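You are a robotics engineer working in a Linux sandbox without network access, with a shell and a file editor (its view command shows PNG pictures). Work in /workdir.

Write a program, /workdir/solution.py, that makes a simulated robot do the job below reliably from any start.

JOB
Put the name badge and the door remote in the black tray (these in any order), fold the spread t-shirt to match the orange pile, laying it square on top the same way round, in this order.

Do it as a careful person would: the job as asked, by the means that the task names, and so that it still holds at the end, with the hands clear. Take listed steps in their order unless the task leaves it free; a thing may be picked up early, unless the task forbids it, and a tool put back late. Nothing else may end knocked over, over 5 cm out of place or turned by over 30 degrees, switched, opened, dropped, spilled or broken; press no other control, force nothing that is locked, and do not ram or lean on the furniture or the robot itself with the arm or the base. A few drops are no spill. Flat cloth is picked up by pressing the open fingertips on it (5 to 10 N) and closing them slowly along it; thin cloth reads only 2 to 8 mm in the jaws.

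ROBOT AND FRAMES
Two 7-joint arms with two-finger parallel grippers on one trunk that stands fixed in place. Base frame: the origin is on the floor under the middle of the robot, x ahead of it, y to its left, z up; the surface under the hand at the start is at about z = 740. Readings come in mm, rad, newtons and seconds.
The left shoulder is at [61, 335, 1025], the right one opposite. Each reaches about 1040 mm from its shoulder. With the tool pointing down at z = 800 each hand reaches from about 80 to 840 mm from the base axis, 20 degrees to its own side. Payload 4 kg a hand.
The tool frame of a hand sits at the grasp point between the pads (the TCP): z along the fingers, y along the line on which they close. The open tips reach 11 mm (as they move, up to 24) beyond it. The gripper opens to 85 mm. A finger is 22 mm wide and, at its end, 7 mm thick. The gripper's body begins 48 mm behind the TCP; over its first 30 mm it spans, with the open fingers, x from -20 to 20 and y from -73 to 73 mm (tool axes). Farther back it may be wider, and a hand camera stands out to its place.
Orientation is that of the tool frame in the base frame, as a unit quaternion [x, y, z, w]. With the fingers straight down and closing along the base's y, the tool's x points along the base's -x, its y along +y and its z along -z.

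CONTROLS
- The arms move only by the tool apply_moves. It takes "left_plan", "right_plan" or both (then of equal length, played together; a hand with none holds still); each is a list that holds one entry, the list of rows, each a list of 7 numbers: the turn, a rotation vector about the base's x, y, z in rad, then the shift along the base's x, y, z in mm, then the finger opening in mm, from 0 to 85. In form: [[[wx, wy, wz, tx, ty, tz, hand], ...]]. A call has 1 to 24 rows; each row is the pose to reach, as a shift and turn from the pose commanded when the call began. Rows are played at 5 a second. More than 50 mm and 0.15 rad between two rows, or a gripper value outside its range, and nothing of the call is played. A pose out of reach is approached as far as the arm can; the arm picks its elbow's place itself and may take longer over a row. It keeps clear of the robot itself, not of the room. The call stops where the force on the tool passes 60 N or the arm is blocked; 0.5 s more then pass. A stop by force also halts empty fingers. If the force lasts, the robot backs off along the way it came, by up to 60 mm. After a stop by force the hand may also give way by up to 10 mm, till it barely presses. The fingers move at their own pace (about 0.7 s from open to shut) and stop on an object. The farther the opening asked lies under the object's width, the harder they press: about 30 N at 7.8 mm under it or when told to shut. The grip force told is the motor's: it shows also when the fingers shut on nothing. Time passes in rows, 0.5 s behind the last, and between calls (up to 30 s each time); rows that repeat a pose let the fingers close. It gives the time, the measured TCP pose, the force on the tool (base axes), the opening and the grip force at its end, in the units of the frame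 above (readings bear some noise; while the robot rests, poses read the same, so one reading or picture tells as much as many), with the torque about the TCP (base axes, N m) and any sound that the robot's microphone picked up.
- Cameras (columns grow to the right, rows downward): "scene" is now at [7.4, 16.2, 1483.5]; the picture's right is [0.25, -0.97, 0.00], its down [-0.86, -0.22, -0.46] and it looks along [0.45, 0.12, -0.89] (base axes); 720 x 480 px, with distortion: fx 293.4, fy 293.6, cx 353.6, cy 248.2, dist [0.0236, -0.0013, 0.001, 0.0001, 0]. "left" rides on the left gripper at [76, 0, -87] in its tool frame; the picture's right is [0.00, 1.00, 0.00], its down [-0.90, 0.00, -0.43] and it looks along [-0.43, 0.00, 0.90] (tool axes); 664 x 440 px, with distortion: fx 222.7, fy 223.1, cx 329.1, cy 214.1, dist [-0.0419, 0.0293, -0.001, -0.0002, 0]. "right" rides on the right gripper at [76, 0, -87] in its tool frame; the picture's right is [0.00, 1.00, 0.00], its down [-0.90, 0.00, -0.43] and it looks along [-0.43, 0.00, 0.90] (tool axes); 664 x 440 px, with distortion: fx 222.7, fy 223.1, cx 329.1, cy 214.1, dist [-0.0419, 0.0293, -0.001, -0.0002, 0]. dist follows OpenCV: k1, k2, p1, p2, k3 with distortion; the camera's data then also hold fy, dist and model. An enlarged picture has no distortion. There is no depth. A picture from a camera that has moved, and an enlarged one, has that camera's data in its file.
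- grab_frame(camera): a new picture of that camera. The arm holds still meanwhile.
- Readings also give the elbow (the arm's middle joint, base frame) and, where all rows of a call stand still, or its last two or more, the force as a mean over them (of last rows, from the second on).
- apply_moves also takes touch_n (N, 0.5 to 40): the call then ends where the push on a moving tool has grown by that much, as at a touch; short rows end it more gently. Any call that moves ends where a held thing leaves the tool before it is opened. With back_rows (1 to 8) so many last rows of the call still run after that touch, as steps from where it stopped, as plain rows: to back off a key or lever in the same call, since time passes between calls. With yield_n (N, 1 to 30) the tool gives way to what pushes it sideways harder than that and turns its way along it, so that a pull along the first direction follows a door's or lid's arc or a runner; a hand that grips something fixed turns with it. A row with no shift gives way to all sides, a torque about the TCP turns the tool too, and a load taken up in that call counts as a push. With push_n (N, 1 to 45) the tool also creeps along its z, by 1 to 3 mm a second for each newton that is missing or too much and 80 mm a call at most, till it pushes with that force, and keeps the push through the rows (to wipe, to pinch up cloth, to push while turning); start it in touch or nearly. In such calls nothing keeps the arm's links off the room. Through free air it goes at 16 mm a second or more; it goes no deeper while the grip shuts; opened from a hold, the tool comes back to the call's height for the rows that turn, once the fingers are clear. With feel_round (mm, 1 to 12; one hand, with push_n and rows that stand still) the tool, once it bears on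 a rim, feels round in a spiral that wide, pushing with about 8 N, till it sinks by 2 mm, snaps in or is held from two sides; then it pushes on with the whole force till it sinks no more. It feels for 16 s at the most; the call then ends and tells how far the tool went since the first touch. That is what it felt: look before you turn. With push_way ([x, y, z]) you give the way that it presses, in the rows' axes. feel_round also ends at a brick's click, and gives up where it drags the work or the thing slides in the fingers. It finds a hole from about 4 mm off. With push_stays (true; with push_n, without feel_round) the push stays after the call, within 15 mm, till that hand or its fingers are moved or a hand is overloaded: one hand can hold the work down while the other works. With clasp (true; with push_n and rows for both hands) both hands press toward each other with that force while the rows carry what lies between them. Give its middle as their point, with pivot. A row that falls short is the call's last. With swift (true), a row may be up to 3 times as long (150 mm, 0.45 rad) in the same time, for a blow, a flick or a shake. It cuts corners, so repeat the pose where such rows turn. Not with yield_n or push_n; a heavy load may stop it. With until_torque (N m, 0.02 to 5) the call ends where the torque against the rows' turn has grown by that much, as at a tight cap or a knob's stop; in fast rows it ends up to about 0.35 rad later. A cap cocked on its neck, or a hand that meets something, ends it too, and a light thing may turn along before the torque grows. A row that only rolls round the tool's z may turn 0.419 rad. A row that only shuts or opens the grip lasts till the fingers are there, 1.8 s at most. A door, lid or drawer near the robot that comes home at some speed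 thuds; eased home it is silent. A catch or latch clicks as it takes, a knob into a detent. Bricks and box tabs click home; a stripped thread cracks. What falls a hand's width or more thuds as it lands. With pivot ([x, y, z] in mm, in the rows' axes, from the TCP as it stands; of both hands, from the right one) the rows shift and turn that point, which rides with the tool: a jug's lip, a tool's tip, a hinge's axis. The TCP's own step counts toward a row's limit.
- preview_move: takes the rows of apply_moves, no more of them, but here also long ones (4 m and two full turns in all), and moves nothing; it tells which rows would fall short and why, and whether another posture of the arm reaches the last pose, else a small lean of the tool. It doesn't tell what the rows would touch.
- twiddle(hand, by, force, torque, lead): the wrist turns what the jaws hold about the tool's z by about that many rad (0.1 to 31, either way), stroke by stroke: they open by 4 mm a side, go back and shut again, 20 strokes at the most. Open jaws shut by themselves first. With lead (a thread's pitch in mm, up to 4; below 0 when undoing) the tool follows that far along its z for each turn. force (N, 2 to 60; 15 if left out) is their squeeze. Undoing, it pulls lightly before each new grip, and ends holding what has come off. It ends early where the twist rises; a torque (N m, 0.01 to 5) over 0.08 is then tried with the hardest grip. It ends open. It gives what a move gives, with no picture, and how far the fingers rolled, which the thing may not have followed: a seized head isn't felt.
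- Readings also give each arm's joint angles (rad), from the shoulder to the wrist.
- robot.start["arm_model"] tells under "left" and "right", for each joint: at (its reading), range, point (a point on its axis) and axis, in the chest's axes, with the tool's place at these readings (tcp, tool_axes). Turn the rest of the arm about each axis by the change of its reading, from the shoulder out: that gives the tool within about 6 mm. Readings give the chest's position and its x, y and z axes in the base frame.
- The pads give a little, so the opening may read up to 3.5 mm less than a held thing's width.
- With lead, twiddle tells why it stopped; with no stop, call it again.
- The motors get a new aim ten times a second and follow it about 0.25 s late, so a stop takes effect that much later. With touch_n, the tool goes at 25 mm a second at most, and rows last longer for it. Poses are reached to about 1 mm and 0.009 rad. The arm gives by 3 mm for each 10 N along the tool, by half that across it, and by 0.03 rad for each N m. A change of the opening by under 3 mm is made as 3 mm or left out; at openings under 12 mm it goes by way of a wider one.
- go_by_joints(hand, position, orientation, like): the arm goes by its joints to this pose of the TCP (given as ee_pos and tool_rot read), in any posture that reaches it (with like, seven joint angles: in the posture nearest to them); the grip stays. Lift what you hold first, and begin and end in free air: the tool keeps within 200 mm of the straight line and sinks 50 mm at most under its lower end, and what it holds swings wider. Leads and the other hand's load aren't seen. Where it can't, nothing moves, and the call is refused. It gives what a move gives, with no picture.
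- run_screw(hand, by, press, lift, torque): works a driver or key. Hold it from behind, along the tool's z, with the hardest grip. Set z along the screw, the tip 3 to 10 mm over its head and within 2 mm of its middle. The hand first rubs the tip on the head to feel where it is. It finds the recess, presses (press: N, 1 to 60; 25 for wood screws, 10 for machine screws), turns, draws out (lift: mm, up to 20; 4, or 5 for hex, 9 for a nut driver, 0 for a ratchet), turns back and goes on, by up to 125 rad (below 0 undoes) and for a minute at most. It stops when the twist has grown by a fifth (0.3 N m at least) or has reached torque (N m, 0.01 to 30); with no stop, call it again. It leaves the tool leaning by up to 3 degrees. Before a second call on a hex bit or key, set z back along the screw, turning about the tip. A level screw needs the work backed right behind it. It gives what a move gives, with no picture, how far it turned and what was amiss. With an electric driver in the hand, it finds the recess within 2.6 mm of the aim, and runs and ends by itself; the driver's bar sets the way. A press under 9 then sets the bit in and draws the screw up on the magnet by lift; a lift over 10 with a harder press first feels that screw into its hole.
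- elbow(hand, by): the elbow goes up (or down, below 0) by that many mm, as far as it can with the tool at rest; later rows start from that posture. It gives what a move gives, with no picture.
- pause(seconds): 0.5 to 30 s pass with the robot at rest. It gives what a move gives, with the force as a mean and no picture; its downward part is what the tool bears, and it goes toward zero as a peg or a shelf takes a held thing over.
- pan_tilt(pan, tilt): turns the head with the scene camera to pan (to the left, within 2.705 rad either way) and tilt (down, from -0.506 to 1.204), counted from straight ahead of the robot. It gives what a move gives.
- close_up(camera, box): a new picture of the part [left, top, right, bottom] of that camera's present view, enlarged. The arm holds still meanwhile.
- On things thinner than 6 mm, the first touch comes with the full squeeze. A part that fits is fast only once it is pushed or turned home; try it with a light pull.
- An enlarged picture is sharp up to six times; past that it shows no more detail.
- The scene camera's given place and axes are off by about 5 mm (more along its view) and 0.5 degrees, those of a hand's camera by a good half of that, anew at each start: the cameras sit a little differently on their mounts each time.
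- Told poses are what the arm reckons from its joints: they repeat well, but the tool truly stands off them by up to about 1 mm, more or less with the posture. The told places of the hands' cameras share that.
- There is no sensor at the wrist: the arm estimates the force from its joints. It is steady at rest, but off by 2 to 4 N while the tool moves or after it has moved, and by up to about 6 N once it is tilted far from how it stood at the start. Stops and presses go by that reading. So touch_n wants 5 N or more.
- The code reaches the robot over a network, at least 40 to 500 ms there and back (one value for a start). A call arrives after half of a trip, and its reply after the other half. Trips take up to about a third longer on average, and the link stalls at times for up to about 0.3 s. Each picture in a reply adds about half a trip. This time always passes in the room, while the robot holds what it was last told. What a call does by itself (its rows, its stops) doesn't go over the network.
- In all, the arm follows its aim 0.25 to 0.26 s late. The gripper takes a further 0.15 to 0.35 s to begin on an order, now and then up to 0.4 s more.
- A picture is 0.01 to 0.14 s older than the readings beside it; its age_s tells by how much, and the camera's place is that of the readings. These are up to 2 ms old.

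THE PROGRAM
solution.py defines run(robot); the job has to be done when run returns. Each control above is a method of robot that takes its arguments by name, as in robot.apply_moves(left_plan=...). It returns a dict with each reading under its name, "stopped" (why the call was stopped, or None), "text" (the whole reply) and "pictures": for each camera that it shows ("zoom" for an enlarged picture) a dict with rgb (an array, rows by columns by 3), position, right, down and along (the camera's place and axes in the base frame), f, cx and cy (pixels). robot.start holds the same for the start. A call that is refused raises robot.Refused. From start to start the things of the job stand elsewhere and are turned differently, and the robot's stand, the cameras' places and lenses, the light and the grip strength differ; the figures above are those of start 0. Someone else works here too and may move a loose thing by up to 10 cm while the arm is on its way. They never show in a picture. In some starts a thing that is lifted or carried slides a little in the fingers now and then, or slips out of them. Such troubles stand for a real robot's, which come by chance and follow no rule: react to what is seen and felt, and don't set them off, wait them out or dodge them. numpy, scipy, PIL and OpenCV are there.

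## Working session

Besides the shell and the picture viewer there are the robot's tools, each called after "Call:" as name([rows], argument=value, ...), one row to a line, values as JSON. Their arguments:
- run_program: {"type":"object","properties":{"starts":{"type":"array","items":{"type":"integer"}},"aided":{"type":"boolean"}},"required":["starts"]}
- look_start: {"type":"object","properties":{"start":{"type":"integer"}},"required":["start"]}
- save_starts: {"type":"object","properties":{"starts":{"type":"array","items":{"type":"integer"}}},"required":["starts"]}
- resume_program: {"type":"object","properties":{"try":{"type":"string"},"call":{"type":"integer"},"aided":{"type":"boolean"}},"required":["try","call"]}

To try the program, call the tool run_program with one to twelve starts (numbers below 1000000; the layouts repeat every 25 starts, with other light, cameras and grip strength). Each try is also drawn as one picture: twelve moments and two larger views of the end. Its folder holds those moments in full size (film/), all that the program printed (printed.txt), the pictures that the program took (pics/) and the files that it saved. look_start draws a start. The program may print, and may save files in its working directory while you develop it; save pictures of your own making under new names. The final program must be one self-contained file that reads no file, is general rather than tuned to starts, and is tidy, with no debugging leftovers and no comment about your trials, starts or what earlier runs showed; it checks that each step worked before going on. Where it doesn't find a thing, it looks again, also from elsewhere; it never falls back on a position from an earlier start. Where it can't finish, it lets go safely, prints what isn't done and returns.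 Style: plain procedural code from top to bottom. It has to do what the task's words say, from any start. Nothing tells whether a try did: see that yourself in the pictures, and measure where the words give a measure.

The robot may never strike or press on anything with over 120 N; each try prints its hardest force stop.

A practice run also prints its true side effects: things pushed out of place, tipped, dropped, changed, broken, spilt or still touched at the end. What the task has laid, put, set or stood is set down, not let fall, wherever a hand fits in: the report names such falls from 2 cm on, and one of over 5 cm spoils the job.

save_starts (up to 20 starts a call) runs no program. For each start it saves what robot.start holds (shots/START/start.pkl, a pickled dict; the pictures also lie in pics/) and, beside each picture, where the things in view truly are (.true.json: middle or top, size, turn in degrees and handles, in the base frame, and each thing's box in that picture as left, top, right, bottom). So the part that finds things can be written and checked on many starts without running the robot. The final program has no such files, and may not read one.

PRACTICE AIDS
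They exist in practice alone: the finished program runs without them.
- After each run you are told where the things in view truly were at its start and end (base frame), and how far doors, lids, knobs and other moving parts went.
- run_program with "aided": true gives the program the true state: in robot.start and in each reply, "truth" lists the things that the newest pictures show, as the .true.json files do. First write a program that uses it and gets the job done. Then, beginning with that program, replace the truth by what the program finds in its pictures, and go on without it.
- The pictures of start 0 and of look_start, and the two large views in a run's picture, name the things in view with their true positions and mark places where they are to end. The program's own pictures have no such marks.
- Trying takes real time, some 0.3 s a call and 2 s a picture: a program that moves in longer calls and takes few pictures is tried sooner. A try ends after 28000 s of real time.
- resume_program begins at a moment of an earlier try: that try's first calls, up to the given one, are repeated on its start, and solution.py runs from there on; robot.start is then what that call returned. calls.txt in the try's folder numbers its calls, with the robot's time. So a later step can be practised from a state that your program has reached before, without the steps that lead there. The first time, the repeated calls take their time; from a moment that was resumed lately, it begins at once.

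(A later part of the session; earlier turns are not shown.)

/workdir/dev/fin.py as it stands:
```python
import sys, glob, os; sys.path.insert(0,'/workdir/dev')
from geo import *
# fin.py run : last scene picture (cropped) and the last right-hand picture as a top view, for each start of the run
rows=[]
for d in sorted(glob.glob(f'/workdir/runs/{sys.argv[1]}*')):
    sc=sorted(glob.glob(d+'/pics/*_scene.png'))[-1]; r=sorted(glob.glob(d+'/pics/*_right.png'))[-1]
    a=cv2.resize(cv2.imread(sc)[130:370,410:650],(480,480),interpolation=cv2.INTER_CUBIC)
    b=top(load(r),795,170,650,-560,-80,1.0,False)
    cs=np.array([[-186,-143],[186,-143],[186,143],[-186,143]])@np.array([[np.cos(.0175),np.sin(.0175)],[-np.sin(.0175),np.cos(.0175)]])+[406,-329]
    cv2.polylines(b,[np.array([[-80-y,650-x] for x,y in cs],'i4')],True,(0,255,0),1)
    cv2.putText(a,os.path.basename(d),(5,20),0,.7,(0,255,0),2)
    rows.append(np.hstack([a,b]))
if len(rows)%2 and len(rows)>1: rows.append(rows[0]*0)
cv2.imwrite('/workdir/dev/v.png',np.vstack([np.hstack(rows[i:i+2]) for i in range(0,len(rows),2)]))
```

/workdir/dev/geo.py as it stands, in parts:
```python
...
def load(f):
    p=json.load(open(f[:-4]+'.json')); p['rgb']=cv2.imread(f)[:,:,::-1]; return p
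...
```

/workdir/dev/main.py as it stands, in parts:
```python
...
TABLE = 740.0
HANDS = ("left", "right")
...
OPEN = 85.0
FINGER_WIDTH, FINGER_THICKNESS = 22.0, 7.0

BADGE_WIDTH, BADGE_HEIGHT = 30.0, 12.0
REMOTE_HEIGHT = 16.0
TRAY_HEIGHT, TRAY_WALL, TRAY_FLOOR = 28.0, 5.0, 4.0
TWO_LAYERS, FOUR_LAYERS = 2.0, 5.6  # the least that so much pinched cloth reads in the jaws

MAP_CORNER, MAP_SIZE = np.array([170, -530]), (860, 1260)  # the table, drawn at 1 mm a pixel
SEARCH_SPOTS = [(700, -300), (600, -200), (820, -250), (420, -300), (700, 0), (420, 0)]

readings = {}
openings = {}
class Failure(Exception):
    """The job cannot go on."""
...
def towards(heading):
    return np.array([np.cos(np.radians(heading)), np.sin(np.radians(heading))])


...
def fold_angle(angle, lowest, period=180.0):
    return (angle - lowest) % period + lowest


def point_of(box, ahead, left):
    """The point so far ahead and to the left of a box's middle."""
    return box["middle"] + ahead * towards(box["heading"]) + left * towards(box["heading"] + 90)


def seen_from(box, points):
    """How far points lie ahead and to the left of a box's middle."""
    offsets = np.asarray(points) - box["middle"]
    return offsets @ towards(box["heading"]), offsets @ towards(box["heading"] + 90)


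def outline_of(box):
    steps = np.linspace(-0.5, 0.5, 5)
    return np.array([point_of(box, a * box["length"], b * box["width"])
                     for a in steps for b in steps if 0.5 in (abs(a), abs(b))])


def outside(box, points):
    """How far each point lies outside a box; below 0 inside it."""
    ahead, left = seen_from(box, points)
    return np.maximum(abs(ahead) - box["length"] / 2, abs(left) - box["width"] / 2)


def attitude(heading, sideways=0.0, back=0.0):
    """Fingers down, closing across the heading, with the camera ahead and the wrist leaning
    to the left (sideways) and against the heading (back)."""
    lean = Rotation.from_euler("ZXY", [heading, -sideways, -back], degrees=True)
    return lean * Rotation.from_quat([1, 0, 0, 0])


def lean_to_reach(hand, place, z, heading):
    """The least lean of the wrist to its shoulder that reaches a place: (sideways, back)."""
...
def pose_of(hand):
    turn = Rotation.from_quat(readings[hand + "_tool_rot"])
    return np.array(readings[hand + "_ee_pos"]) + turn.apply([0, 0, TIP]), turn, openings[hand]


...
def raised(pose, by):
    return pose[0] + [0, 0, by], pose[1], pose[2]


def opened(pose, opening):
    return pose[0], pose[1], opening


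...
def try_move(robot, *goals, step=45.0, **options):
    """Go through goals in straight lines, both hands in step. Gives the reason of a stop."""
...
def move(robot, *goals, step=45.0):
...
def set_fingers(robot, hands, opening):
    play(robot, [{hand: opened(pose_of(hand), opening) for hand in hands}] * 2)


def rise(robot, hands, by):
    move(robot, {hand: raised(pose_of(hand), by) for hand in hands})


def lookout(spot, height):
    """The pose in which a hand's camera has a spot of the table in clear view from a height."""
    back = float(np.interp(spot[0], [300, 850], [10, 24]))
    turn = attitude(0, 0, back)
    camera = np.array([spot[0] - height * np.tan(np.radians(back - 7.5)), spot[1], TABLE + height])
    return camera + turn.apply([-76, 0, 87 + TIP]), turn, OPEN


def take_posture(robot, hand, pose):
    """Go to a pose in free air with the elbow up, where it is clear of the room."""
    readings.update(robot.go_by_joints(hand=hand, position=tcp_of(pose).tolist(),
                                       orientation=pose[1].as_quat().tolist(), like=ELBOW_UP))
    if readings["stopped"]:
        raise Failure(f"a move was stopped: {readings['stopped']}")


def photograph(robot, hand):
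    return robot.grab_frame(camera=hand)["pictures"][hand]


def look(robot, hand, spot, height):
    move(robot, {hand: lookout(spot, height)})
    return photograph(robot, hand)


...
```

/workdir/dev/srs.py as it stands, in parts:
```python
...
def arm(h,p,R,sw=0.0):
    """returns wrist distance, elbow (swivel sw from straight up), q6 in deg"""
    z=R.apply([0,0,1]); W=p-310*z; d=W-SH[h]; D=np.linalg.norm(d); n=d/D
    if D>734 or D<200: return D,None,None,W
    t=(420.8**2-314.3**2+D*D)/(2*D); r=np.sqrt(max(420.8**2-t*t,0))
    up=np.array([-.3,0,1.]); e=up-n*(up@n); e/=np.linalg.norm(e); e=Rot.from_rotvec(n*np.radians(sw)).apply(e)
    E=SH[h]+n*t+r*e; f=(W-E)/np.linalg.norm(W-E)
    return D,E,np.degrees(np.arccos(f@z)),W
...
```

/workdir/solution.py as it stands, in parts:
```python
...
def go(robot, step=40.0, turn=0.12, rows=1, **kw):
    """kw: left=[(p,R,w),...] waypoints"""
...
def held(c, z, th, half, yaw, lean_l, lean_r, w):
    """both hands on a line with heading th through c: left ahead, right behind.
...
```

View /workdir/dev/v.png

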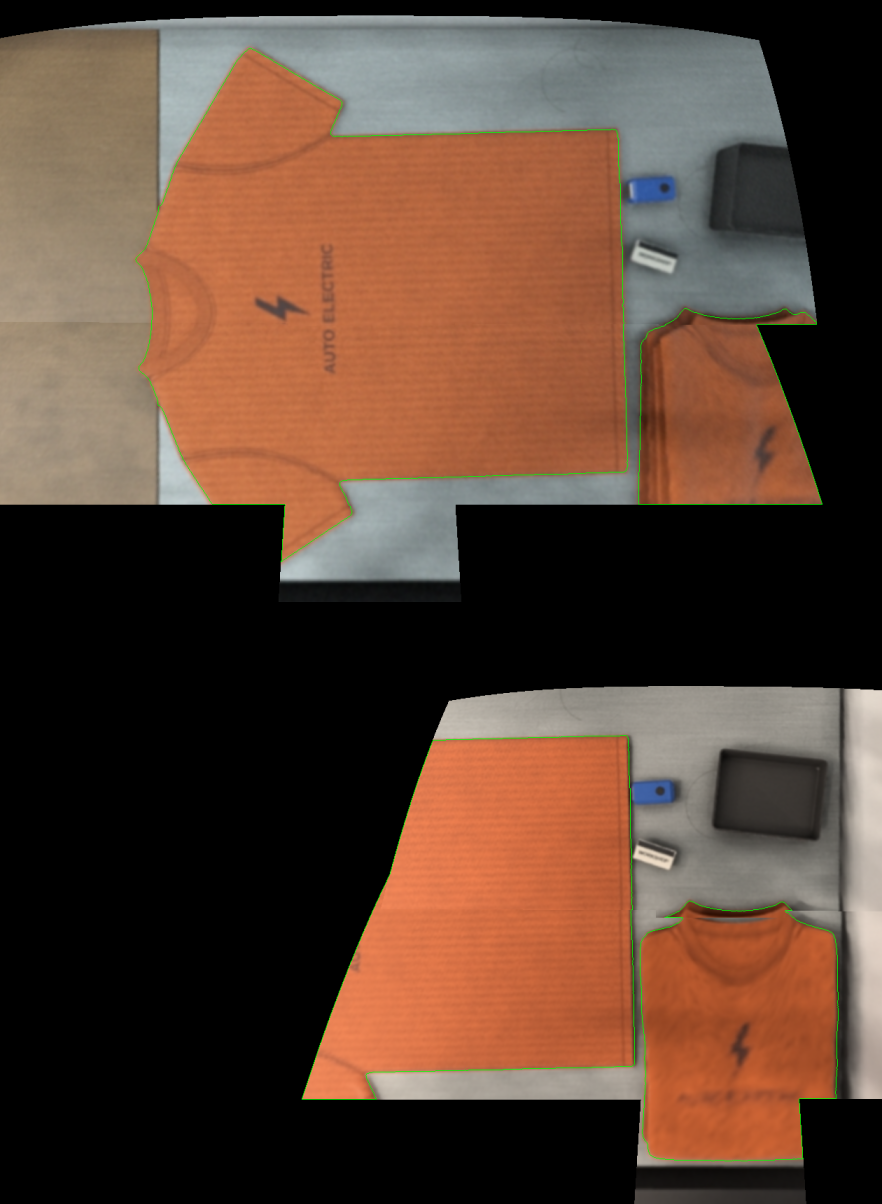

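```bash
cd /workdir; cat dev/srs.py; cat runs/010_start102/printed.txt; cat runs/009_start0/printed.txt | cut -c1-260; python3 - <<'EOF'
import pickle
s=pickle.load(open('/workdir/shots/0/start.pkl','rb'))
print(s.keys()); print(s['arm_model']['right'])
print(s['pictures']['right'].keys())
EOF
```

```text
exec(open('/workdir/dev/lib.py').read())
SH={'left':np.array([61,335,1025.]),'right':np.array([61,-335,1025.])}
def arm(h,p,R,sw=0.0):
    """returns wrist distance, elbow (swivel sw from straight up), q6 in deg"""
    z=R.apply([0,0,1]); W=p-310*z; d=W-SH[h]; D=np.linalg.norm(d); n=d/D
    if D>734 or D<200: return D,None,None,W
    t=(420.8**2-314.3**2+D*D)/(2*D); r=np.sqrt(max(420.8**2-t*t,0))
    up=np.array([-.3,0,1.]); e=up-n*(up@n); e/=np.linalg.norm(e); e=Rot.from_rotvec(n*np.radians(sw)).apply(e)
    E=SH[h]+n*t+r*e; f=(W-E)/np.linalg.norm(W-E)
    return D,E,np.degrees(np.arccos(f@z)),W
if __name__=='__main__':
  for y,z in ((-100,1230),(-200,1190),(-300,1150),(-430,1089),(-216,800)):
    print('tip',y,z)
    for a in (0,15,30,45,60):
        row=[]
        for b in (-15,0,15,30,45):
            p,R,w=held((400,y),z,1,152,(180,180),(a,b),(a,b),0)['right']
            D,E,q6,W=arm('right',p,R)
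            row.append('%4.0f'%D+(' q%3.0f E%4.0f,%4.0f'%(q6,E[0],E[1]) if E is not None else ' '*16))
        print(' a',a,' | '.join(row))
None [69.0, 330.1, 1446.1] [42.8, -338.1, 1445.1] [0.161, -0.044, 0.059, 1.847, 0.024, 1.134, -0.108]
{'u': 333, 'ow': 75, 'n': 7, 'yv': -430, 'hv': 310}
above t=10.1 real 16 stop None
    left [804.6, 177.1, 771.2] F [0.8, -0.3, 1.3] w 45.2 g 0.1 el [413.9, 218.9, 1223.0] q [0.32, 1.08, 0.17, 1.08, -0.06, 0.57, -0.25]
    right [371.1, 165.4, 772.4] F [0.5, 0.7, -1.2] w 45.2 g 0.1 el [199.0, -19.2, 1271.1] q [1.17, 0.94, 0.31, 1.32, -0.31, 0.93, -0.77]
press t=11.6 real 30 stop None
    left [805.0, 177.0, 766.8] F [2.6, -0.2, 2.8] w 45.2 g 0.1 el [416.0, 218.0, 1220.0] q [0.32, 1.09, 0.17, 1.08, -0.06, 0.56, -0.26]
    right [371.0, 166.1, 763.8] F [-3.3, -0.6, 5.9] w 45.2 g 1.1 el [201.1, -16.0, 1267.2] q [1.16, 0.95, 0.3, 1.32, -0.31, 0.91, -0.77]
pinch t=21.2 real 153 stop None
    left [805.9, 175.0, 768.2] F [0.0, 0.1, 7.7] w 5.1 g 7.6 el [415.1, 217.0, 1221.0] q [0.32, 1.08, 0.18, 1.08, -0.06, 0.56, -0.26]
    right [371.7, 166.1, 766.1] F [-2.1, 0.8, 7.0] w 4.0 g 29.5 el [203.1, -18.2, 1268.0] q [1.16, 0.95, 0.3, 1.32, -0.31, 0.92, -0.77]
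up t=25.5 real 236 stop None
    left [772.4, 307.7, 1104.4] F [1.7, 0.5, 0.9] w 4.8 g 7.1 el [284.0, 308.9, 1380.9] q [0.12, 0.56, 0.13, 1.08, -0.04, 0.91, -0.03]
    right [342.0, 282.2, 1107.5] F [-1.1, 0.8, -3.0] w 4.0 g 29.7 el [163.0, -126.0, 1378.1] q [1.13, 0.57, 0.23, 1.01, -0.46, 1.17, -0.83]
down t=32.8 real 391 stop None
    left [773.2, -104.5, 772.5] F [-0.1, 2.0, 3.5] w 5.1 g 7.7 el [346.1, 44.9, 1142.0] q [0.8, 1.28, 0.39, 0.71, 0.06, 0.72, -0.83]
    right [342.9, -115.6, 775.2] F [0.5, 2.4, 1.2] w 4.0 g 29.6 el [224.0, -158.1, 1372.2] q [0.83, 0.6, 0.25, 2.16, -0.34, 0.42, -0.29]
away t=39.6 real 429 stop None
    left [549.3, 398.9, 1001.5] F [1.1, -0.4, 0.6] w 75.6 g 0.0 el [258.0, 313.2, 1396.1] q [0.11, 0.48, 0.41, 1.4, -0.19, 1.3, -0.48]
    right [450.4, -249.8, 1000.3] F [-1.4, 2.1, 0.1] w 74.9 g 0.0 el [162.0, -283.1, 1429.8] q [0.48, 0.26, 0.37, 1.72, -0.11, 1.18, 0.7]
truth [[310.0, 178.0, 742.0], [775.0, 180.0, 748.0], [834.0, 72.0, 741.0], [341.0, 120.0, 754.0]] [557.0, 227.0, 742.0] 778.0
S [410.5442 168.026 ] W [ 417.0052 -111.9968] 140.04866390012435 91.32175794331226
above t=42.8 real 435 stop None
    left [410.8, 168.2, 778.0] F [1.1, -0.6, 1.9] w 75.6 g 0.0 el [257.0, 170.9, 1361.0] q [0.7, 0.64, 0.39, 2.06, -0.47, 0.52, -1.56]
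    right [416.8, -111.8, 778.7] F [-0.4, 1.7, -0.1] w 75.2 g 0.1 el [274.0, -186.2, 1358.1] q [0.61, 0.66, 0.09, 1.95, -0.1, 0.55, 1.14]
press t=45.4 real 449 stop None
    left [410.6, 168.4, 771.2] F [-0.2, -0.1, 1.9] w 75.6 g 0.0 el [261.8, 169.9, 1358.0] q [0.69, 0.65, 0.37, 2.07, -0.48, 0.5, -1.55]
    right [416.4, -111.9, 766.9] F [-0.5, 1.5, 1.5] w 75.2 g 0.2 el [281.0, -182.9, 1351.0] q [0.61, 0.68, 0.09, 1.96, -0.1, 0.51, 1.14]
pinch t=60.4 real 640 stop None
    left [411.1, 168.0, 768.3] F [-2.1, -1.2, 7.8] w 8.0 g 15.7 el [265.0, 170.1, 1356.2] q [0.68, 0.66, 0.36, 2.07, -0.49, 0.49, -1.54]
    right [417.8, -109.9, 768.2] F [0.8, 1.9, 6.6] w 7.2 g 18.9 el [280.9, -182.9, 1351.8] q [0.61, 0.68, 0.08, 1.95, -0.09, 0.51, 1.13]
half up t=63.2 real 683 stop None
    left [496.5, 168.7, 970.2] F [0.3, -1.8, -0.3] w 8.0 g 15.4 el [167.9, 217.0, 1416.0] q [0.85, 0.37, 0.62, 1.73, -0.2, 0.95, -1.77]
    right [502.4, -115.5, 969.4] F [-1.5, 3.3, -2.1] w 6.8 g 17.4 el [197.0, -262.1, 1417.0] q [0.5, 0.37, 0.07, 1.68, -0.05, 0.9, 1.2]
up t=66.5 real 721 stop None
    left [550.0, 178.7, 1241.4] F [1.7, -2.0, -1.0] w 7.6 g 14.7 el [63.1, 339.0, 1446.3] q [1.15, -0.02, 0.61, 1.55, 0.5, 0.96, -2.28]
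    right [559.3, -109.3, 1240.4] F [-0.3, 2.6, -3.9] w 6.8 g 16.6 el [82.1, -327.1, 1444.7] q [0.37, 0.05, 0.04, 1.46, -0.18, 0.89, 1.45]
turned t=70.8 real 773 stop None
    left [527.3, -72.4, 1239.9] F [-1.0, 0.7, 0.3] w 7.6 g 14.7 el [128.0, 250.8, 1433.0] q [0.92, 0.24, 0.56, 1.32, -0.73, 1.0, -0.37]
    right [246.3, -84.6, 1244.7] F [0.6, 2.1, -0.7] w 6.5 g 17.2 el [107.9, -297.0, 1442.1] q [0.73, 0.15, -0.83, 1.26, 0.63, 2.05, -1.26]
wall t=76.0 real 829 stop None
    left [518.4, -410.2, 1103.3] F [0.9, -1.6, -1.2] w 7.6 g 14.7 el [189.0, 37.1, 1298.0] q [1.18, 0.86, 0.56, 0.82, -0.83, 0.7, -0.76]
    right [243.5, -421.4, 1108.6] F [0.2, 1.8, 1.7] w 6.5 g 16.6 el [-70.2, -389.8, 1419.9] q [0.39, -0.35, 0.01, 2.06, 0.52, 1.55, -0.38]
half down t=80.5 real 873 stop None
    left [519.9, -312.3, 939.6] F [0.8, -1.4, 0.6] w 7.6 g 14.5 el [243.9, 85.9, 1314.2] q [0.94, 0.81, 0.17, 1.31, -1.05, 0.41, -0.14]
    right [245.8, -320.7, 943.7] F [-0.3, 2.5, 0.7] w 6.5 g 16.4 el [101.9, -311.2, 1443.1] q [0.55, 0.11, -0.24, 2.32, 0.47, 1.16, -1.06]
down t=83.8 real 912 stop None
    left [521.8, -203.4, 821.3] F [1.2, -1.8, 1.3] w 7.6 g 14.5 el [330.9, 148.9, 1291.0] q [0.61, 0.89, -0.14, 1.55, -1.24, 0.3, 0.39]
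    right [246.0, -208.2, 822.4] F [1.3, 2.0, 1.1] w 6.5 g 16.9 el [232.0, -153.1, 1366.0] q [0.82, 0.63, -0.26, 2.16, 0.52, 1.0, -1.49]
away t=90.7 real 963 stop None
    left [449.9, 200.8, 999.9] F [0.4, -1.4, 0.8] w 84.7 g 0.1 el [162.0, 257.0, 1427.0] q [0.67, 0.3, 0.46, 1.69, -0.14, 1.19, -0.17]
    right [400.7, -301.3, 1060.4] F [-1.9, 2.1, -1.3] w 84.7 g 0.0 el [20.0, -345.1, 1443.0] q [0.23, -0.1, 0.11, 1.94, 0.05, 1.04, -0.15]
truth [[554.0, -278.0, 781.0], [540.0, -306.0, 780.0], [456.0, -216.0, 780.0], [453.0, -371.0, 791.0]] [577.0, -328.0, 781.0] 818.0
dict_keys(['stopped', 'text', 'clock', 'left_ee_pos', 'left_tool_rot', 'left_ft_force', 'left_wrist_torque', 'left_width', 'left_grip_force', 'left_joint angles', 'left_elbow', 'right_ee_pos', 'right_tool_rot', 'right_ft_force', 'right_wrist_torque', 'right_width', 'right_grip_force', 'right_joint angles', 'right_elbow', 'chest position', 'chest axes', 'head pan, tilt', 'pictures', 'arm_model'])
{'at': [0.70215, 0.51243, 1.22906, 1.53781, -0.48642, 1.43466, -2.58675], 'range': [[-3.05433, 3.05433], [-2.19911, 2.19911], [-3.05433, 3.05433], [0.03491, 2.53073], [-3.05433, 3.05433], [-2.04204, 2.04204], [-3.05433, 3.05433]], 'point': [[60.0, -330.0, -128.4], [63.5, -334.1, 0.0], [146.3, -272.4, 183.4], [227.7, -200.7, 363.8], [406.1, -304.1, 332.6], [495.5, -359.1, 318.3], [495.8, -358.7, 150.8]], 'axis': [[0.0, 0.0, 1.0], [-0.6458, 0.7635, 0.0], [-0.3743, -0.3166, -0.8716], [0.4106, 0.7862, -0.4619], [-0.8434, 0.52, 0.1354], [0.525, 0.8511, 0.0014], [-0.001, -0.0011, 1.0]], 'slides': [False, False, False, False, False, False, False], 'tcp': [495.9, -358.6, 8.8], 'tool_axes': [[-1.0, -0.0021, -0.001], [-0.0021, 1.0, 0.0011], [0.001, 0.0011, -1.0]]}
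dict_keys(['position', 'right', 'down', 'along', 'f', 'cx', 'cy', 'fy', 'dist', 'model', 'age_s', 'rgb'])
```

```bash
cd /workdir; python3 dev/fin.py 009
```

```text
(no output)
```

View /workdir/dev/v.png

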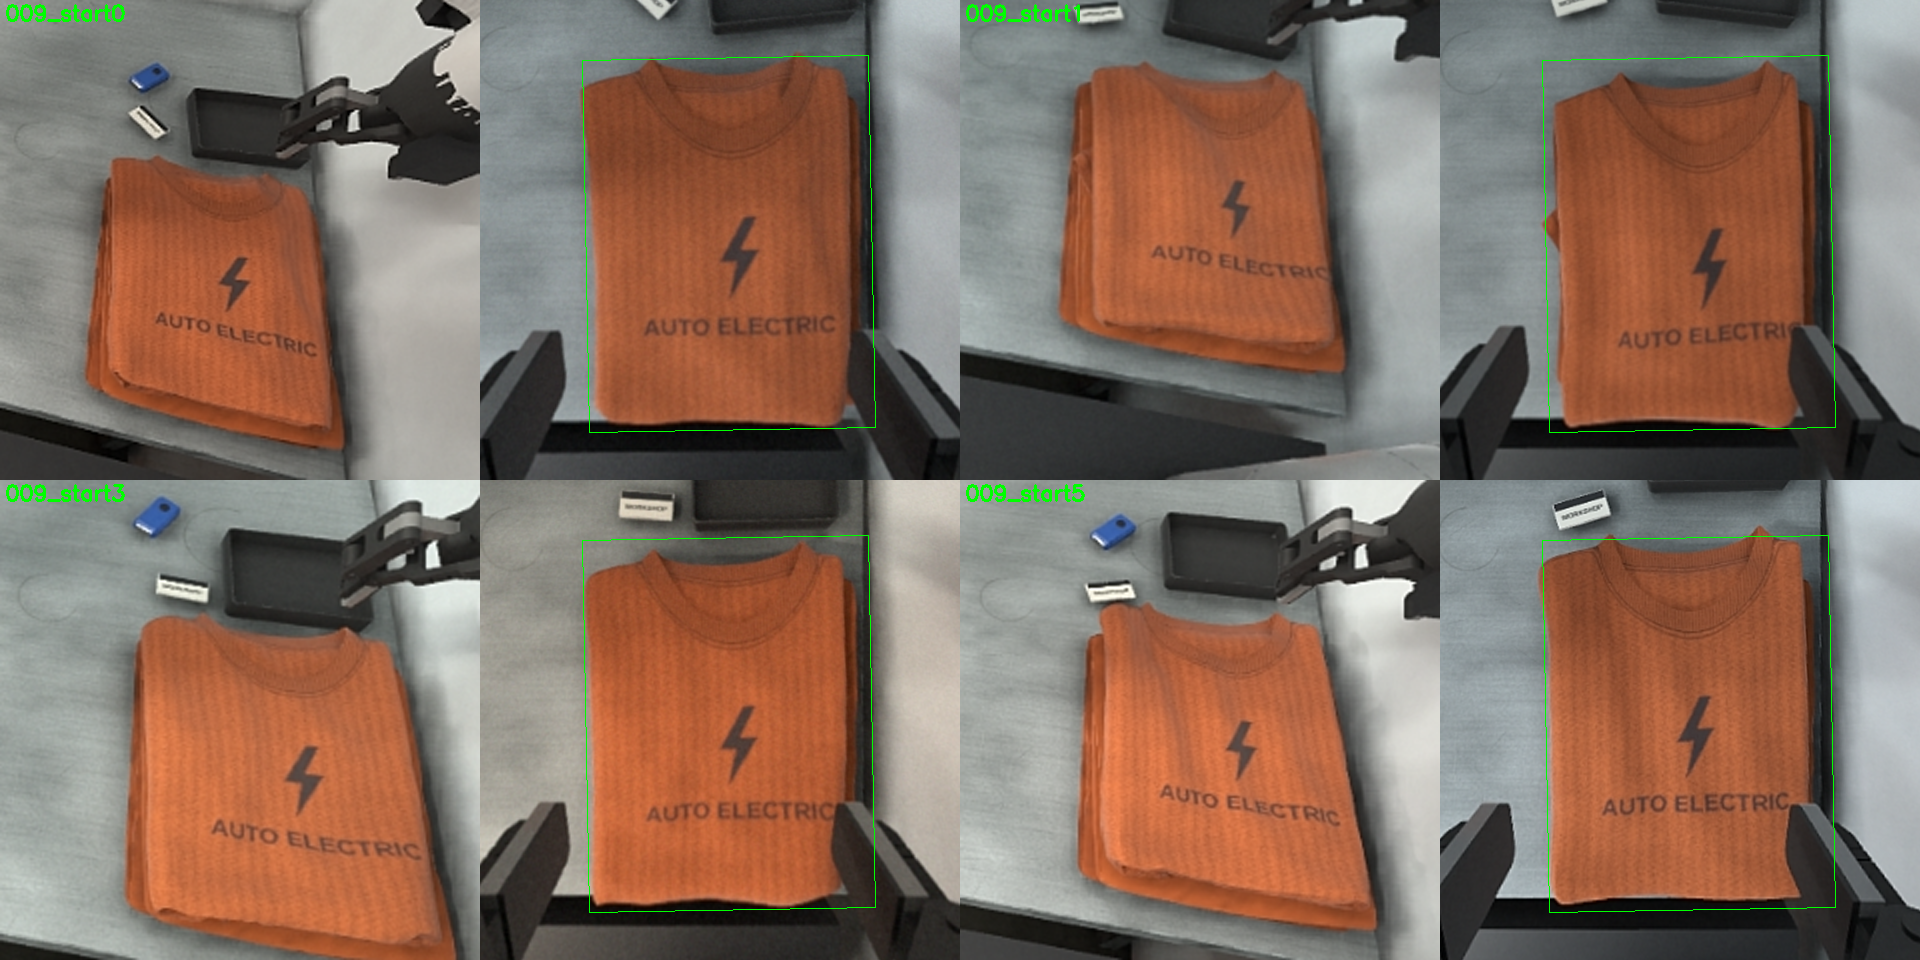

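```bash
cd /workdir; cat > dev/t3.py <<'EOF'
import sys; sys.path.insert(0,'/workdir/dev')
exec(open('/workdir/dev/srs.py').read().split("if __name__")[0])
import main as M
def rep(tag,h,tip,R):
    p=np.array(tip,float)-R.apply([0,0,23]); D,E,q6,W=arm(h,p,R)
    print(tag,h,'D %.0f'%D,'E',None if E is None else E.round(),'q6 %.0f'%(q6 or 0),'W',W.round())
for y,z,opts in ((-90,1225,[(20,25),(20,30),(15,30),(25,30),(20,35)]),(-200,1215,[(20,20),(20,25),(15,25),(20,30)]),(-430,1129,[(30,5),(30,0),(25,5),(20,5),(20,10),(15,10),(30,-5)]),(-430,1054,[(30,5),(30,0),(20,0),(20,5)])):
    for a,b in opts: rep((y,z,a,b),'right',(241+(10 if y==-90 else 0),y,z),M.attitude(1,a,b))
for y,z,opts in ((-430,1129,[(50,20)]),(-430,1054,[(50,20)])):
    for a,b in opts: rep((y,z,a,b),'left',(521,y,z),M.attitude(1,a,b))
EOF
python3 dev/t3.py; for s in 0 1 3 5; do grep -A2 -E "^(turned|wall|half down)" runs/009_start$s/printed.txt | grep right | cut -c1-200; done
```

```text
(-90, 1225, 20, 25) right D 596 E [ -22. -265. 1432.] q6 107 W [ 108.   11. 1509.]
(-90, 1225, 20, 30) right D 582 E [ -34. -279. 1431.] q6 104 W [  83.    6. 1496.]
(-90, 1225, 15, 30) right D 574 E [ -41. -298. 1431.] q6 101 W [  83.  -18. 1504.]
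(-90, 1225, 25, 30) right D 588 E [ -27. -260. 1430.] q6 107 W [  82.   29. 1486.]
(-90, 1225, 20, 35) right D 566 E [ -44. -293. 1430.] q6 101 W [  58.   -0. 1481.]
(-200, 1215, 20, 20) right D 544 E [ -60. -335. 1428.] q6 105 W [ 125.  -95. 1509.]
(-200, 1215, 20, 25) right D 530 E [ -72. -353. 1424.] q6 102 W [  98.  -99. 1499.]
(-200, 1215, 15, 25) right D 527 E [ -83. -365. 1419.] q6 100 W [  99. -124. 1507.]
(-200, 1215, 20, 30) right D 516 E [ -81. -371. 1420.] q6 100 W [  73. -104. 1486.]
(-430, 1129, 30, 5) right D 424 E [ -95. -345. 1416.] q6 92 W [ 209. -265. 1416.]
(-430, 1129, 30, 0) right D 436 E [ -67. -337. 1426.] q6 95 W [ 238. -264. 1417.]
(-430, 1129, 25, 5) right D 433 E [-100. -342. 1414.] q6 91 W [ 210. -290. 1430.]
(-430, 1129, 20, 5) right D 442 E [-102. -338. 1413.] q6 91 W [ 210. -317. 1441.]
(-430, 1129, 20, 10) right D 430 E [-130. -340. 1400.] q6 87 W [ 181. -319. 1437.]
(-430, 1129, 15, 10) right D 438 E [-129. -332. 1400.] q6 87 W [ 182. -346. 1446.]
(-430, 1129, 30, -5) right D 448 E [ -40. -330. 1434.] q6 98 W [ 267. -264. 1416.]
(-430, 1054, 30, 5) right D 356 E [ -85. -343. 1420.] q6 80 W [ 209. -265. 1341.]
(-430, 1054, 30, 0) right D 370 E [ -56. -334. 1429.] q6 82 W [ 238. -264. 1342.]
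(-430, 1054, 20, 0) right D 386 E [ -69. -336. 1425.] q6 81 W [ 239. -316. 1367.]
(-430, 1054, 20, 5) right D 372 E [-100. -338. 1414.] q6 78 W [ 210. -317. 1366.]
(-430, 1129, 50, 20) left D 699 E [ 210.   54. 1300.] q6 44 W [ 403. -192. 1330.]
(-430, 1054, 50, 20) left D 669 E [ 204.   47. 1297.] q6 32 W [ 403. -192. 1255.]
    right [246.3, -84.6, 1244.7] F [0.6, 2.1, -0.7] w 6.5 g 17.2 el [107.9, -297.0, 1442.1] q [0.73, 0.15, -0.83, 1.26, 0.63, 2.05, -1.26]
    right [243.5, -421.4, 1108.6] F [0.2, 1.8, 1.7] w 6.5 g 16.6 el [-70.2, -389.8, 1419.9] q [0.39, -0.35, 0.01, 2.06, 0.52, 1.55, -0.38]
    right [245.8, -320.7, 943.7] F [-0.3, 2.5, 0.7] w 6.5 g 16.4 el [101.9, -311.2, 1443.1] q [0.55, 0.11, -0.24, 2.32, 0.47, 1.16, -1.06]
    right [246.9, -86.2, 1244.6] F [2.1, 2.2, -2.4] w 6.4 g 16.3 el [109.0, -299.8, 1441.8] q [0.68, 0.15, -0.89, 1.26, 0.64, 2.05, -1.26]
    right [243.0, -440.1, 1088.6] F [1.1, 0.2, 0.8] w 6.4 g 16.0 el [-79.9, -380.1, 1419.0] q [0.3, -0.36, 0.02, 2.13, 0.54, 1.45, -0.34]
    right [245.6, -319.7, 943.8] F [1.7, 2.2, 0.9] w 6.4 g 15.1 el [106.9, -312.1, 1442.9] q [0.48, 0.12, -0.31, 2.31, 0.47, 1.18, -1.06]
    right [247.1, -85.1, 1244.6] F [1.3, -0.2, -1.3] w 7.6 g 8.5 el [99.0, -298.0, 1443.0] q [0.82, 0.13, -0.7, 1.26, 0.61, 2.03, -1.22]
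    right [243.0, -441.1, 1088.2] F [0.2, 1.6, -1.7] w 7.6 g 8.8 el [-69.1, -408.8, 1418.0] q [0.52, -0.37, 0.15, 2.14, 0.58, 1.5, -0.42]
    right [245.5, -320.1, 943.9] F [-1.5, -1.0, -0.7] w 7.6 g 8.8 el [99.0, -306.9, 1443.1] q [0.66, 0.11, -0.11, 2.31, 0.45, 1.16, -1.03]
    right [246.3, -84.9, 1245.0] F [2.3, 0.6, -2.5] w 6.9 g 34.9 el [98.0, -296.0, 1443.1] q [0.86, 0.13, -0.65, 1.26, 0.6, 2.03, -1.22]
    right [243.3, -401.1, 1128.8] F [-0.6, 2.3, -2.5] w 6.9 g 35.9 el [-54.0, -412.0, 1420.9] q [0.58, -0.34, 0.06, 1.99, 0.52, 1.66, -0.49]
    right [245.0, -320.4, 943.4] F [-0.3, 0.3, -2.3] w 6.9 g 35.7 el [100.9, -306.0, 1442.9] q [0.66, 0.11, -0.11, 2.31, 0.45, 1.16, -1.02]
```

```bash
cd /workdir; python3 - <<'EOF'
s=open('dev/main.py').read()
s=s.replace('np.interp(spot[0], [300, 850], [10, 24])','np.interp(spot[0], [380, 850], [4, 24])')
s=s.replace('''SEARCH_SPOTS = [(700, -300), (600, -200), (820, -250), (420, -300), (700, 0), (420, 0)]
''','''SEARCH_SPOTS = [(720, -300), (620, -200), (820, -250), (420, -300), (700, 0), (420, 0)]
SURVEY_LINES = {"left": (200, 60, 340), "right": (-190, -300, -90)}
''')
s=s.replace('''BADGE_WIDTH, BADGE_HEIGHT = 30.0, 12.0''','''BADGE_WIDTH, BADGE_HEIGHT = 30.0, 12.0''')
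s+='''

# ---------------------------------------------------------------- finding

def find(robot, name, see):
    """Look for a small thing with the right hand's camera, from one spot after another."""
    for spot in SEARCH_SPOTS:
        picture = look(robot, "right", spot, 330)
        box = see(picture)
        if box:
            return box, picture
    raise Failure(f"the {name} is nowhere to be seen")


def survey(robot, hand, name, see):
    """Look for a large thing in a row of pictures across the table, along one line after another."""
    for y in SURVEY_LINES[hand]:
        box = see([look(robot, hand, (x, y), 430) for x in (380, 570, 760)])
        if box:
            return box
    raise Failure(f"the {name} is nowhere to be seen")


# ---------------------------------------------------------------- the badge and the remote

def hand_at(place, z, heading, opening):
    """The right hand over a place, as upright as its reach allows."""
    return np.array([*place, z]), attitude(heading, *lean_to_reach("right", place, z, heading)), opening


def finger_outline(place, heading, opening):
    return outline_of({"middle": place, "heading": heading, "length": FINGER_WIDTH,
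                       "width": opening + 2 * FINGER_THICKNESS})


def grips_of(thing, obstacles):
    """The two ways to take a thing, the better one first: (turn from its heading, span, opening)."""
    def cost(grip):
        heading = thing["heading"] + grip[0]
        fingers = finger_outline(thing["middle"], heading, grip[2])
        room = min([8.0] + [outside(box, fingers).min() for box in obstacles])
        return abs(lean_to_reach("right", thing["middle"], TABLE, heading)[0]) - 2 * room + grip[0] / 15

    return sorted([(turn, span, min(span + 26, OPEN))
                   for turn, span in ((0, thing["width"]), (90, thing["length"]))], key=cost)


def pick_up(robot, see, thing, grip):
    """Take a thing and lift it just over the tray's height. Gives the pose in which it was
    taken, or None if the thing has moved or the grip has failed."""
    turn, span, opening = grip
    heading = fold_angle(thing["heading"] + turn, -75)
    floor = TABLE + (TRAY_FLOOR if thing.get("in_tray") else 0)
    move(robot, {"right": hand_at(thing["middle"], TABLE + 65, heading, OPEN)})
    close = see(photograph(robot, "right"))
    if close is None or np.linalg.norm(close["middle"] - thing["middle"]) > 15:
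        return None
    heading = fold_angle(close["heading"] + turn, heading - 90)
    grasp = hand_at(close["middle"], floor + 4.5, heading, opening)
    move(robot, {"right": raised(grasp, 30)})
    try_move(robot, {"right": grasp}, touch_n=8)
    if pose_of("right")[0][2] < grasp[0][2] + 4:
        set_fingers(robot, ["right"], 0)
        if abs(readings["right_width"] - span) < 9 and carry(robot, raised(opened(grasp, 0), CARRY_HEIGHT)):
            return grasp
    release(robot, opening)
    return None


def carry(robot, goal):
    """Move what the right hand holds. Tells whether it is still in the fingers at the goal."""
    width = readings["right_width"]
    return not try_move(robot, {"right": goal}, step=25) and readings["right_width"] > min(width - 6, 25)


def release(robot, opening):
    """Open the right hand and take it up, clear of what it held."""
    set_fingers(robot, ["right"], opening)
    rise(robot, ["right"], TABLE + 100 - pose_of("right")[0][2])


def free_place(tray, thing, heading, opening, others):
    """A place in the tray with room for a thing and the fingers, as far from the wall as may be."""
    def merit(place):
        points = np.vstack([outline_of(dict(thing, middle=place, heading=tray["heading"] + 90)),
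                            finger_outline(place, heading, opening)])
        room = min([10.0, -outside(tray, points).max() - TRAY_WALL] + [outside(box, points).min() for box in others])
        return room + 0.01 * (place - tray["middle"])[1] - 0.02 * abs(seen_from(tray, place)[1])

    return max((point_of(tray, ahead, left) for ahead in range(-45, 46, 3) for left in range(-15, 16, 5)), key=merit)


def set_down(robot, pose):
    """Lower what the right hand holds till it rests. Tells whether that was near the pose's height."""
    try_move(robot, {"right": raised(pose, -4)}, touch_n=8)
    return pose_of("right")[0][2] < pose[0][2] + 15


def put_in_tray(robot, tray, thing, grip, grasp, others):
    """Set the held thing down across the tray. If something is in the way, take it back."""
    opening = min(readings["right_width"] + 11, OPEN)
    heading = fold_angle(tray["heading"] + 90 + grip[0], -60)
    place = free_place(tray, thing, heading, opening, others)
    rest = hand_at(place, TABLE + TRAY_FLOOR + 4.5, heading, 0)
    above = raised(rest, CARRY_HEIGHT - TRAY_FLOOR)
    if carry(robot, above) and not set_down(robot, rest):
        if carry(robot, above) and carry(robot, raised(opened(grasp, 0), CARRY_HEIGHT)):
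            set_down(robot, opened(grasp, 0))
    release(robot, opening)


def lies_in(tray, thing):
    return outside(tray, thing["middle"]) < -15 and outside(tray, outline_of(thing)).max() < 3


def fill_tray(robot):
    """Look, and take what is not in the tray there, till both things are seen to lie in it."""
    finders = {"name badge": see_badge, "door remote": see_remote}
    tries = dict.fromkeys(finders, 0)
    while True:
        tray, picture = find(robot, "tray", see_tray)
        things = {name: see(picture) or find(robot, name, see)[0] for name, see in finders.items()}
        left_out = [name for name in things if not lies_in(tray, things[name])]
        if not left_out:
            return
        name = min(left_out, key=tries.get)
        if tries[name] == 8:
            raise Failure(f"the {name} could not be put in the tray")
        others = [things[other] for other in things if other != name]
        grip = grips_of(things[name], others + [tray])[tries[name] // 2 % 2]
        tries[name] += 1
        grasp = pick_up(robot, finders[name], things[name], grip)
        if grasp:
            put_in_tray(robot, tray, things[name], grip, grasp, others)


# ---------------------------------------------------------------- the shirt

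def pair(middle, z, heading, span, left_lean=(0, 0), right_lean=(0, 0), opening=0.0):
    """Poses of both hands on a level line, the left one ahead."""
    half = span / 2 * towards(heading)
    return {"left": (np.array([*(middle + half), z]), attitude(heading, *left_lean), opening),
            "right": (np.array([*(middle - half), z]), attitude(heading, *right_lean), opening)}


def press(robot, force, widths):
    """Keep both hands pressed on the cloth while the fingers go through these openings."""
    poses = {hand: pose_of(hand) for hand in HANDS}
    stop = play(robot, [{hand: opened(poses[hand], width) for hand in HANDS} for width in widths],
                push_n=force, push_way=[0, 0, -1])
    if stop:
        raise Failure(f"pressing on the cloth was stopped: {stop}")


def holds_cloth(thickness):
    return all(readings[hand + "_width"] > thickness for hand in HANDS)


def pinch(robot, poses, thickness):
    """Pinch the cloth with both hands and lift it a little. If one of them has less than this
    thickness, spread the cloth again and let go. Tells whether both hold it."""
    move(robot, {hand: raised(poses[hand], 100) for hand in HANDS}, poses)
    opening = openings["left"]
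    closing = np.linspace(opening, 13, round((opening - 13) / 5) + 1)
    press(robot, 7, [opening] * 4)
    press(robot, 7, [*closing[1:], 0, 0])
    if holds_cloth(thickness):
        return True
    press(robot, 5, closing[::-1])
    rise(robot, HANDS, 120)
    return False


def carry_cloth(robot, thickness, step, *goals):
    move(robot, *goals, step=step)
    if not holds_cloth(0.7 * thickness):
        raise Failure("the shirt slipped out of the fingers")


def find_shirt(robot):
    move(robot, {"left": lookout((570, 200), 430), "right": lookout((380, -300), 430)})
    shirt = survey(robot, "left", "shirt", see_shirt)
    if abs(shirt["heading"] - 90) > 35:
        raise Failure("the shirt lies so that the hands cannot get round it")
    return shirt


def halve_shirt(robot, pile):
    """Lift the shirt by the waist till it hangs, then lay it down toward where the hem was."""
    for attempt in range(3):
        shirt = find_shirt(robot)
        lower_half = shirt["length"] - pile["length"] + 5
        span = shirt["width"] - 52 - 20 * attempt

        def hands(ahead, left, z, left_back=35, right_sideways=0, opening=0.0):
            middle = point_of(shirt, lower_half - shirt["length"] / 2 + ahead, left)
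            return pair(middle, z, shirt["heading"] - 90, span, (0, left_back), (right_sideways, 0), opening)

        if pinch(robot, hands(0, 0, TABLE + 10, 25, opening=45 + 10 * attempt), TWO_LAYERS):
            break
    else:
        raise Failure("the shirt could not be pinched at the waist")
    hanging = TABLE + lower_half + 19
    carry_cloth(robot, TWO_LAYERS, 25, hands(15, 2, TABLE + 60, 25), hands(129, 24, hanging, right_sideways=-30))
    move(robot, hands(89, 25, hanging - 12, right_sideways=-30), hands(71 - lower_half, 34, TABLE + 25),
         hands(51 - lower_half, 34, TABLE + 12), step=22)
    set_fingers(robot, HANDS, 40)
    rise(robot, HANDS, 150)


def lay_on_pile(robot, pile):
    """Lift the halved shirt by the line of one side fold. Its far side, hanging down, is drawn
    across the pile and stays there; the middle is then laid back over it, and the near side
    ends up underneath."""
    for attempt in range(3):
        shirt = find_shirt(robot)
        if abs(shirt["length"] - pile["length"]) > 60:
            raise Failure("the shirt did not fold in half")
        fold_line = pile["width"] / 2 + 2 - 4 * attempt
        waist, shoulder = 20 - shirt["length"] / 2 + 8 * attempt, shirt["length"] / 2 - 74 - 8 * attempt
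        along, span = (waist + shoulder) / 2, shoulder - waist

        def over_shirt(left, z, *leans, opening=0.0):
            return pair(point_of(shirt, along, left), z, shirt["heading"], span, *leans, opening=opening)

        if pinch(robot, over_shirt(fold_line, TABLE + 16, opening=min(75 + 10 * attempt, OPEN)), FOUR_LAYERS):
            break
    else:
        raise Failure("the shirt could not be pinched at its side")

    def over_pile(left, height, *leans, ahead=0, opening=0.0):
        return pair(point_of(pile, along + 2 + ahead, left), pile["top"] + height, pile["heading"], span,
                    *leans, opening=opening)

    half = pile["width"] / 2
    hanging = TABLE + fold_line + shirt["width"] / 2 + 92
    height = hanging - pile["top"]
    midway = (point_of(shirt, along, -10) + point_of(pile, along + 30, half + 96)) / 2
    carry_cloth(robot, FOUR_LAYERS, 25, over_shirt(fold_line - 10, TABLE + 60),
                over_shirt(fold_line - 90, TABLE + 210, (10, 0), (10, 5)))
    carry_cloth(robot, FOUR_LAYERS, 28, over_shirt(-10, hanging, (45, 0), (40, 20)))
    carry_cloth(robot, FOUR_LAYERS, 28,
                pair(midway, hanging, (shirt["heading"] + pile["heading"]) / 2, span, (45, 15), (30, 25)),
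                over_pile(half + 96, height, (45, 20), (20, 25), ahead=30))
    turning_height = fold_line + shirt["width"] / 2 - 43
    carry_cloth(robot, FOUR_LAYERS, 20, over_pile(half - 14, height - 10, (50, 20), (20, 20)),
                over_pile(42 - half, turning_height, (50, 20), (24, 0)))
    move(robot, over_pile(42 - half, turning_height - 75, (50, 20), (28, 0)),
         over_pile(0, half + 2, (45, 15), (32, 0)), step=18)
    move(robot, over_pile(half - 34, 25, (40, 10), (35, 0)), step=18)
    set_fingers(robot, HANDS, 40)
    move(robot, over_pile(half + 36, 121, (40, 10), (35, 0), opening=40), step=40)


def check_fold(robot, pile):
    """The pile must have grown in height and kept its outline."""
    rise(robot, HANDS, 80)
    move(robot, {"left": lookout((570, 200), 430), "right": lookout((380, -190), 430)})
    grown = survey(robot, "right", "pile", see_pile)
    if grown["top"] < pile["top"] + 4 or outside(pile, grown["outline"]).max() > 25:
        raise Failure("the shirt does not lie square on the pile")


def fold_shirt(robot):
    pile = survey(robot, "right", "pile", see_pile)
    if abs(pile["heading"]) > 35:
        raise Failure("the pile lies so that the hands cannot get round it")
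    halve_shirt(robot, pile)
    lay_on_pile(robot, pile)
    check_fold(robot, pile)


# ---------------------------------------------------------------- the job

def let_go(robot):
    """Lower what the hands hold till it rests, open them and take them up."""
    holding = [hand for hand in HANDS if openings[hand] == 0]
    if holding:
        drop = min(pose_of(hand)[0][2] for hand in holding) - TABLE - 8
        try_move(robot, {hand: raised(pose_of(hand), -drop) for hand in holding}, touch_n=8)
        set_fingers(robot, holding, 45)
    try_move(robot, {hand: raised(pose_of(hand), max(TABLE + 220 - pose_of(hand)[0][2], 0)) for hand in HANDS})


def run(robot):
    readings.update(robot.start)
    openings.update(dict.fromkeys(HANDS, OPEN))
    to_do = [("put the badge and the remote in the tray", fill_tray), ("fold the shirt onto the pile", fold_shirt)]
    try:
        take_posture(robot, "left", lookout((470, 200), 430))
        take_posture(robot, "right", lookout((470, -300), 430))
        while to_do:
            to_do[0][1](robot)
            to_do.pop(0)
    except (Failure, robot.Refused) as trouble:
        print(f"Not done: {'; '.join(name for name, _ in to_do)} ({trouble}).")
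        let_go(robot)
    else:
        print("The badge and the remote are in the tray, and the shirt is folded on the pile.")
'''
s=s.replace('''    floor = TABLE + (TRAY_FLOOR if thing.get("in_tray") else 0)
''','').replace('floor + 4.5, heading, opening','TABLE + 4.5, heading, opening')
s=s.replace('''TWO_LAYERS, FOUR''','''CARRY_HEIGHT = TRAY_HEIGHT + 13.0
TWO_LAYERS, FOUR''')
open('dev/main.py','w').write(s)
EOF
cat > dev/tail_log.py <<'EOF'


# ---- development logging
import time as _time
_T0 = _time.time()
def _fmt(b):
    if b is None or b is False or b is True: return str(b)
    if isinstance(b, tuple) and isinstance(b[0], dict): b = b[0]
    if isinstance(b, dict): return "(%.0f,%.0f) h%.1f %.0fx%.0f%s" % (*b["middle"], b["heading"], b["length"], b["width"], " top %.0f" % b["top"] if "top" in b else "")
    return "ok"
_LOG = open("log.txt", "w")
def _log(*a):
    print("%.0f" % readings["clock"], *a, file=_LOG, flush=True)
def _wrap(name):
    f = globals()[name]
    def g(*a, **k):
        r = f(*a, **k)
        _log(name, _fmt(r))
        return r
    globals()[name] = g
for _n in ("see_tray", "see_badge", "see_remote", "see_shirt", "see_pile", "pick_up", "carry", "set_down", "pinch"):
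    _wrap(_n)
_play = play
def play(robot, rows, **o):
    r = _play(robot, rows, **o)
    _log("play", len(rows), o or "", r or "", *["\n       %s tip %s goal %s w %s g %s F %s el %s q %s" % (h[0], pose_of(h)[0].round(), rows[-1][h][0].round(), readings[h + "_width"], readings[h + "_grip_force"], readings[h + "_ft_force"], np.round(readings[h + "_elbow"]), np.round(readings[h + "_joint angles"], 2).tolist()) for h in rows[0]])
    if r and not o: print("STOP", r)
    return r
EOF
cat > dev/tail_nocloth.py <<'EOF'
def fold_shirt(robot):
    print("pile", _fmt(survey(robot, "right", "pile", see_pile)), "shirt", _fmt(find_shirt(robot)))
EOF
cat dev/main.py dev/tail_log.py dev/tail_nocloth.py > solution.py; python3 -m pyflakes solution.py 2>/dev/null; python3 -c "import ast;ast.parse(open('solution.py').read())"
```

```text
(no output)
```

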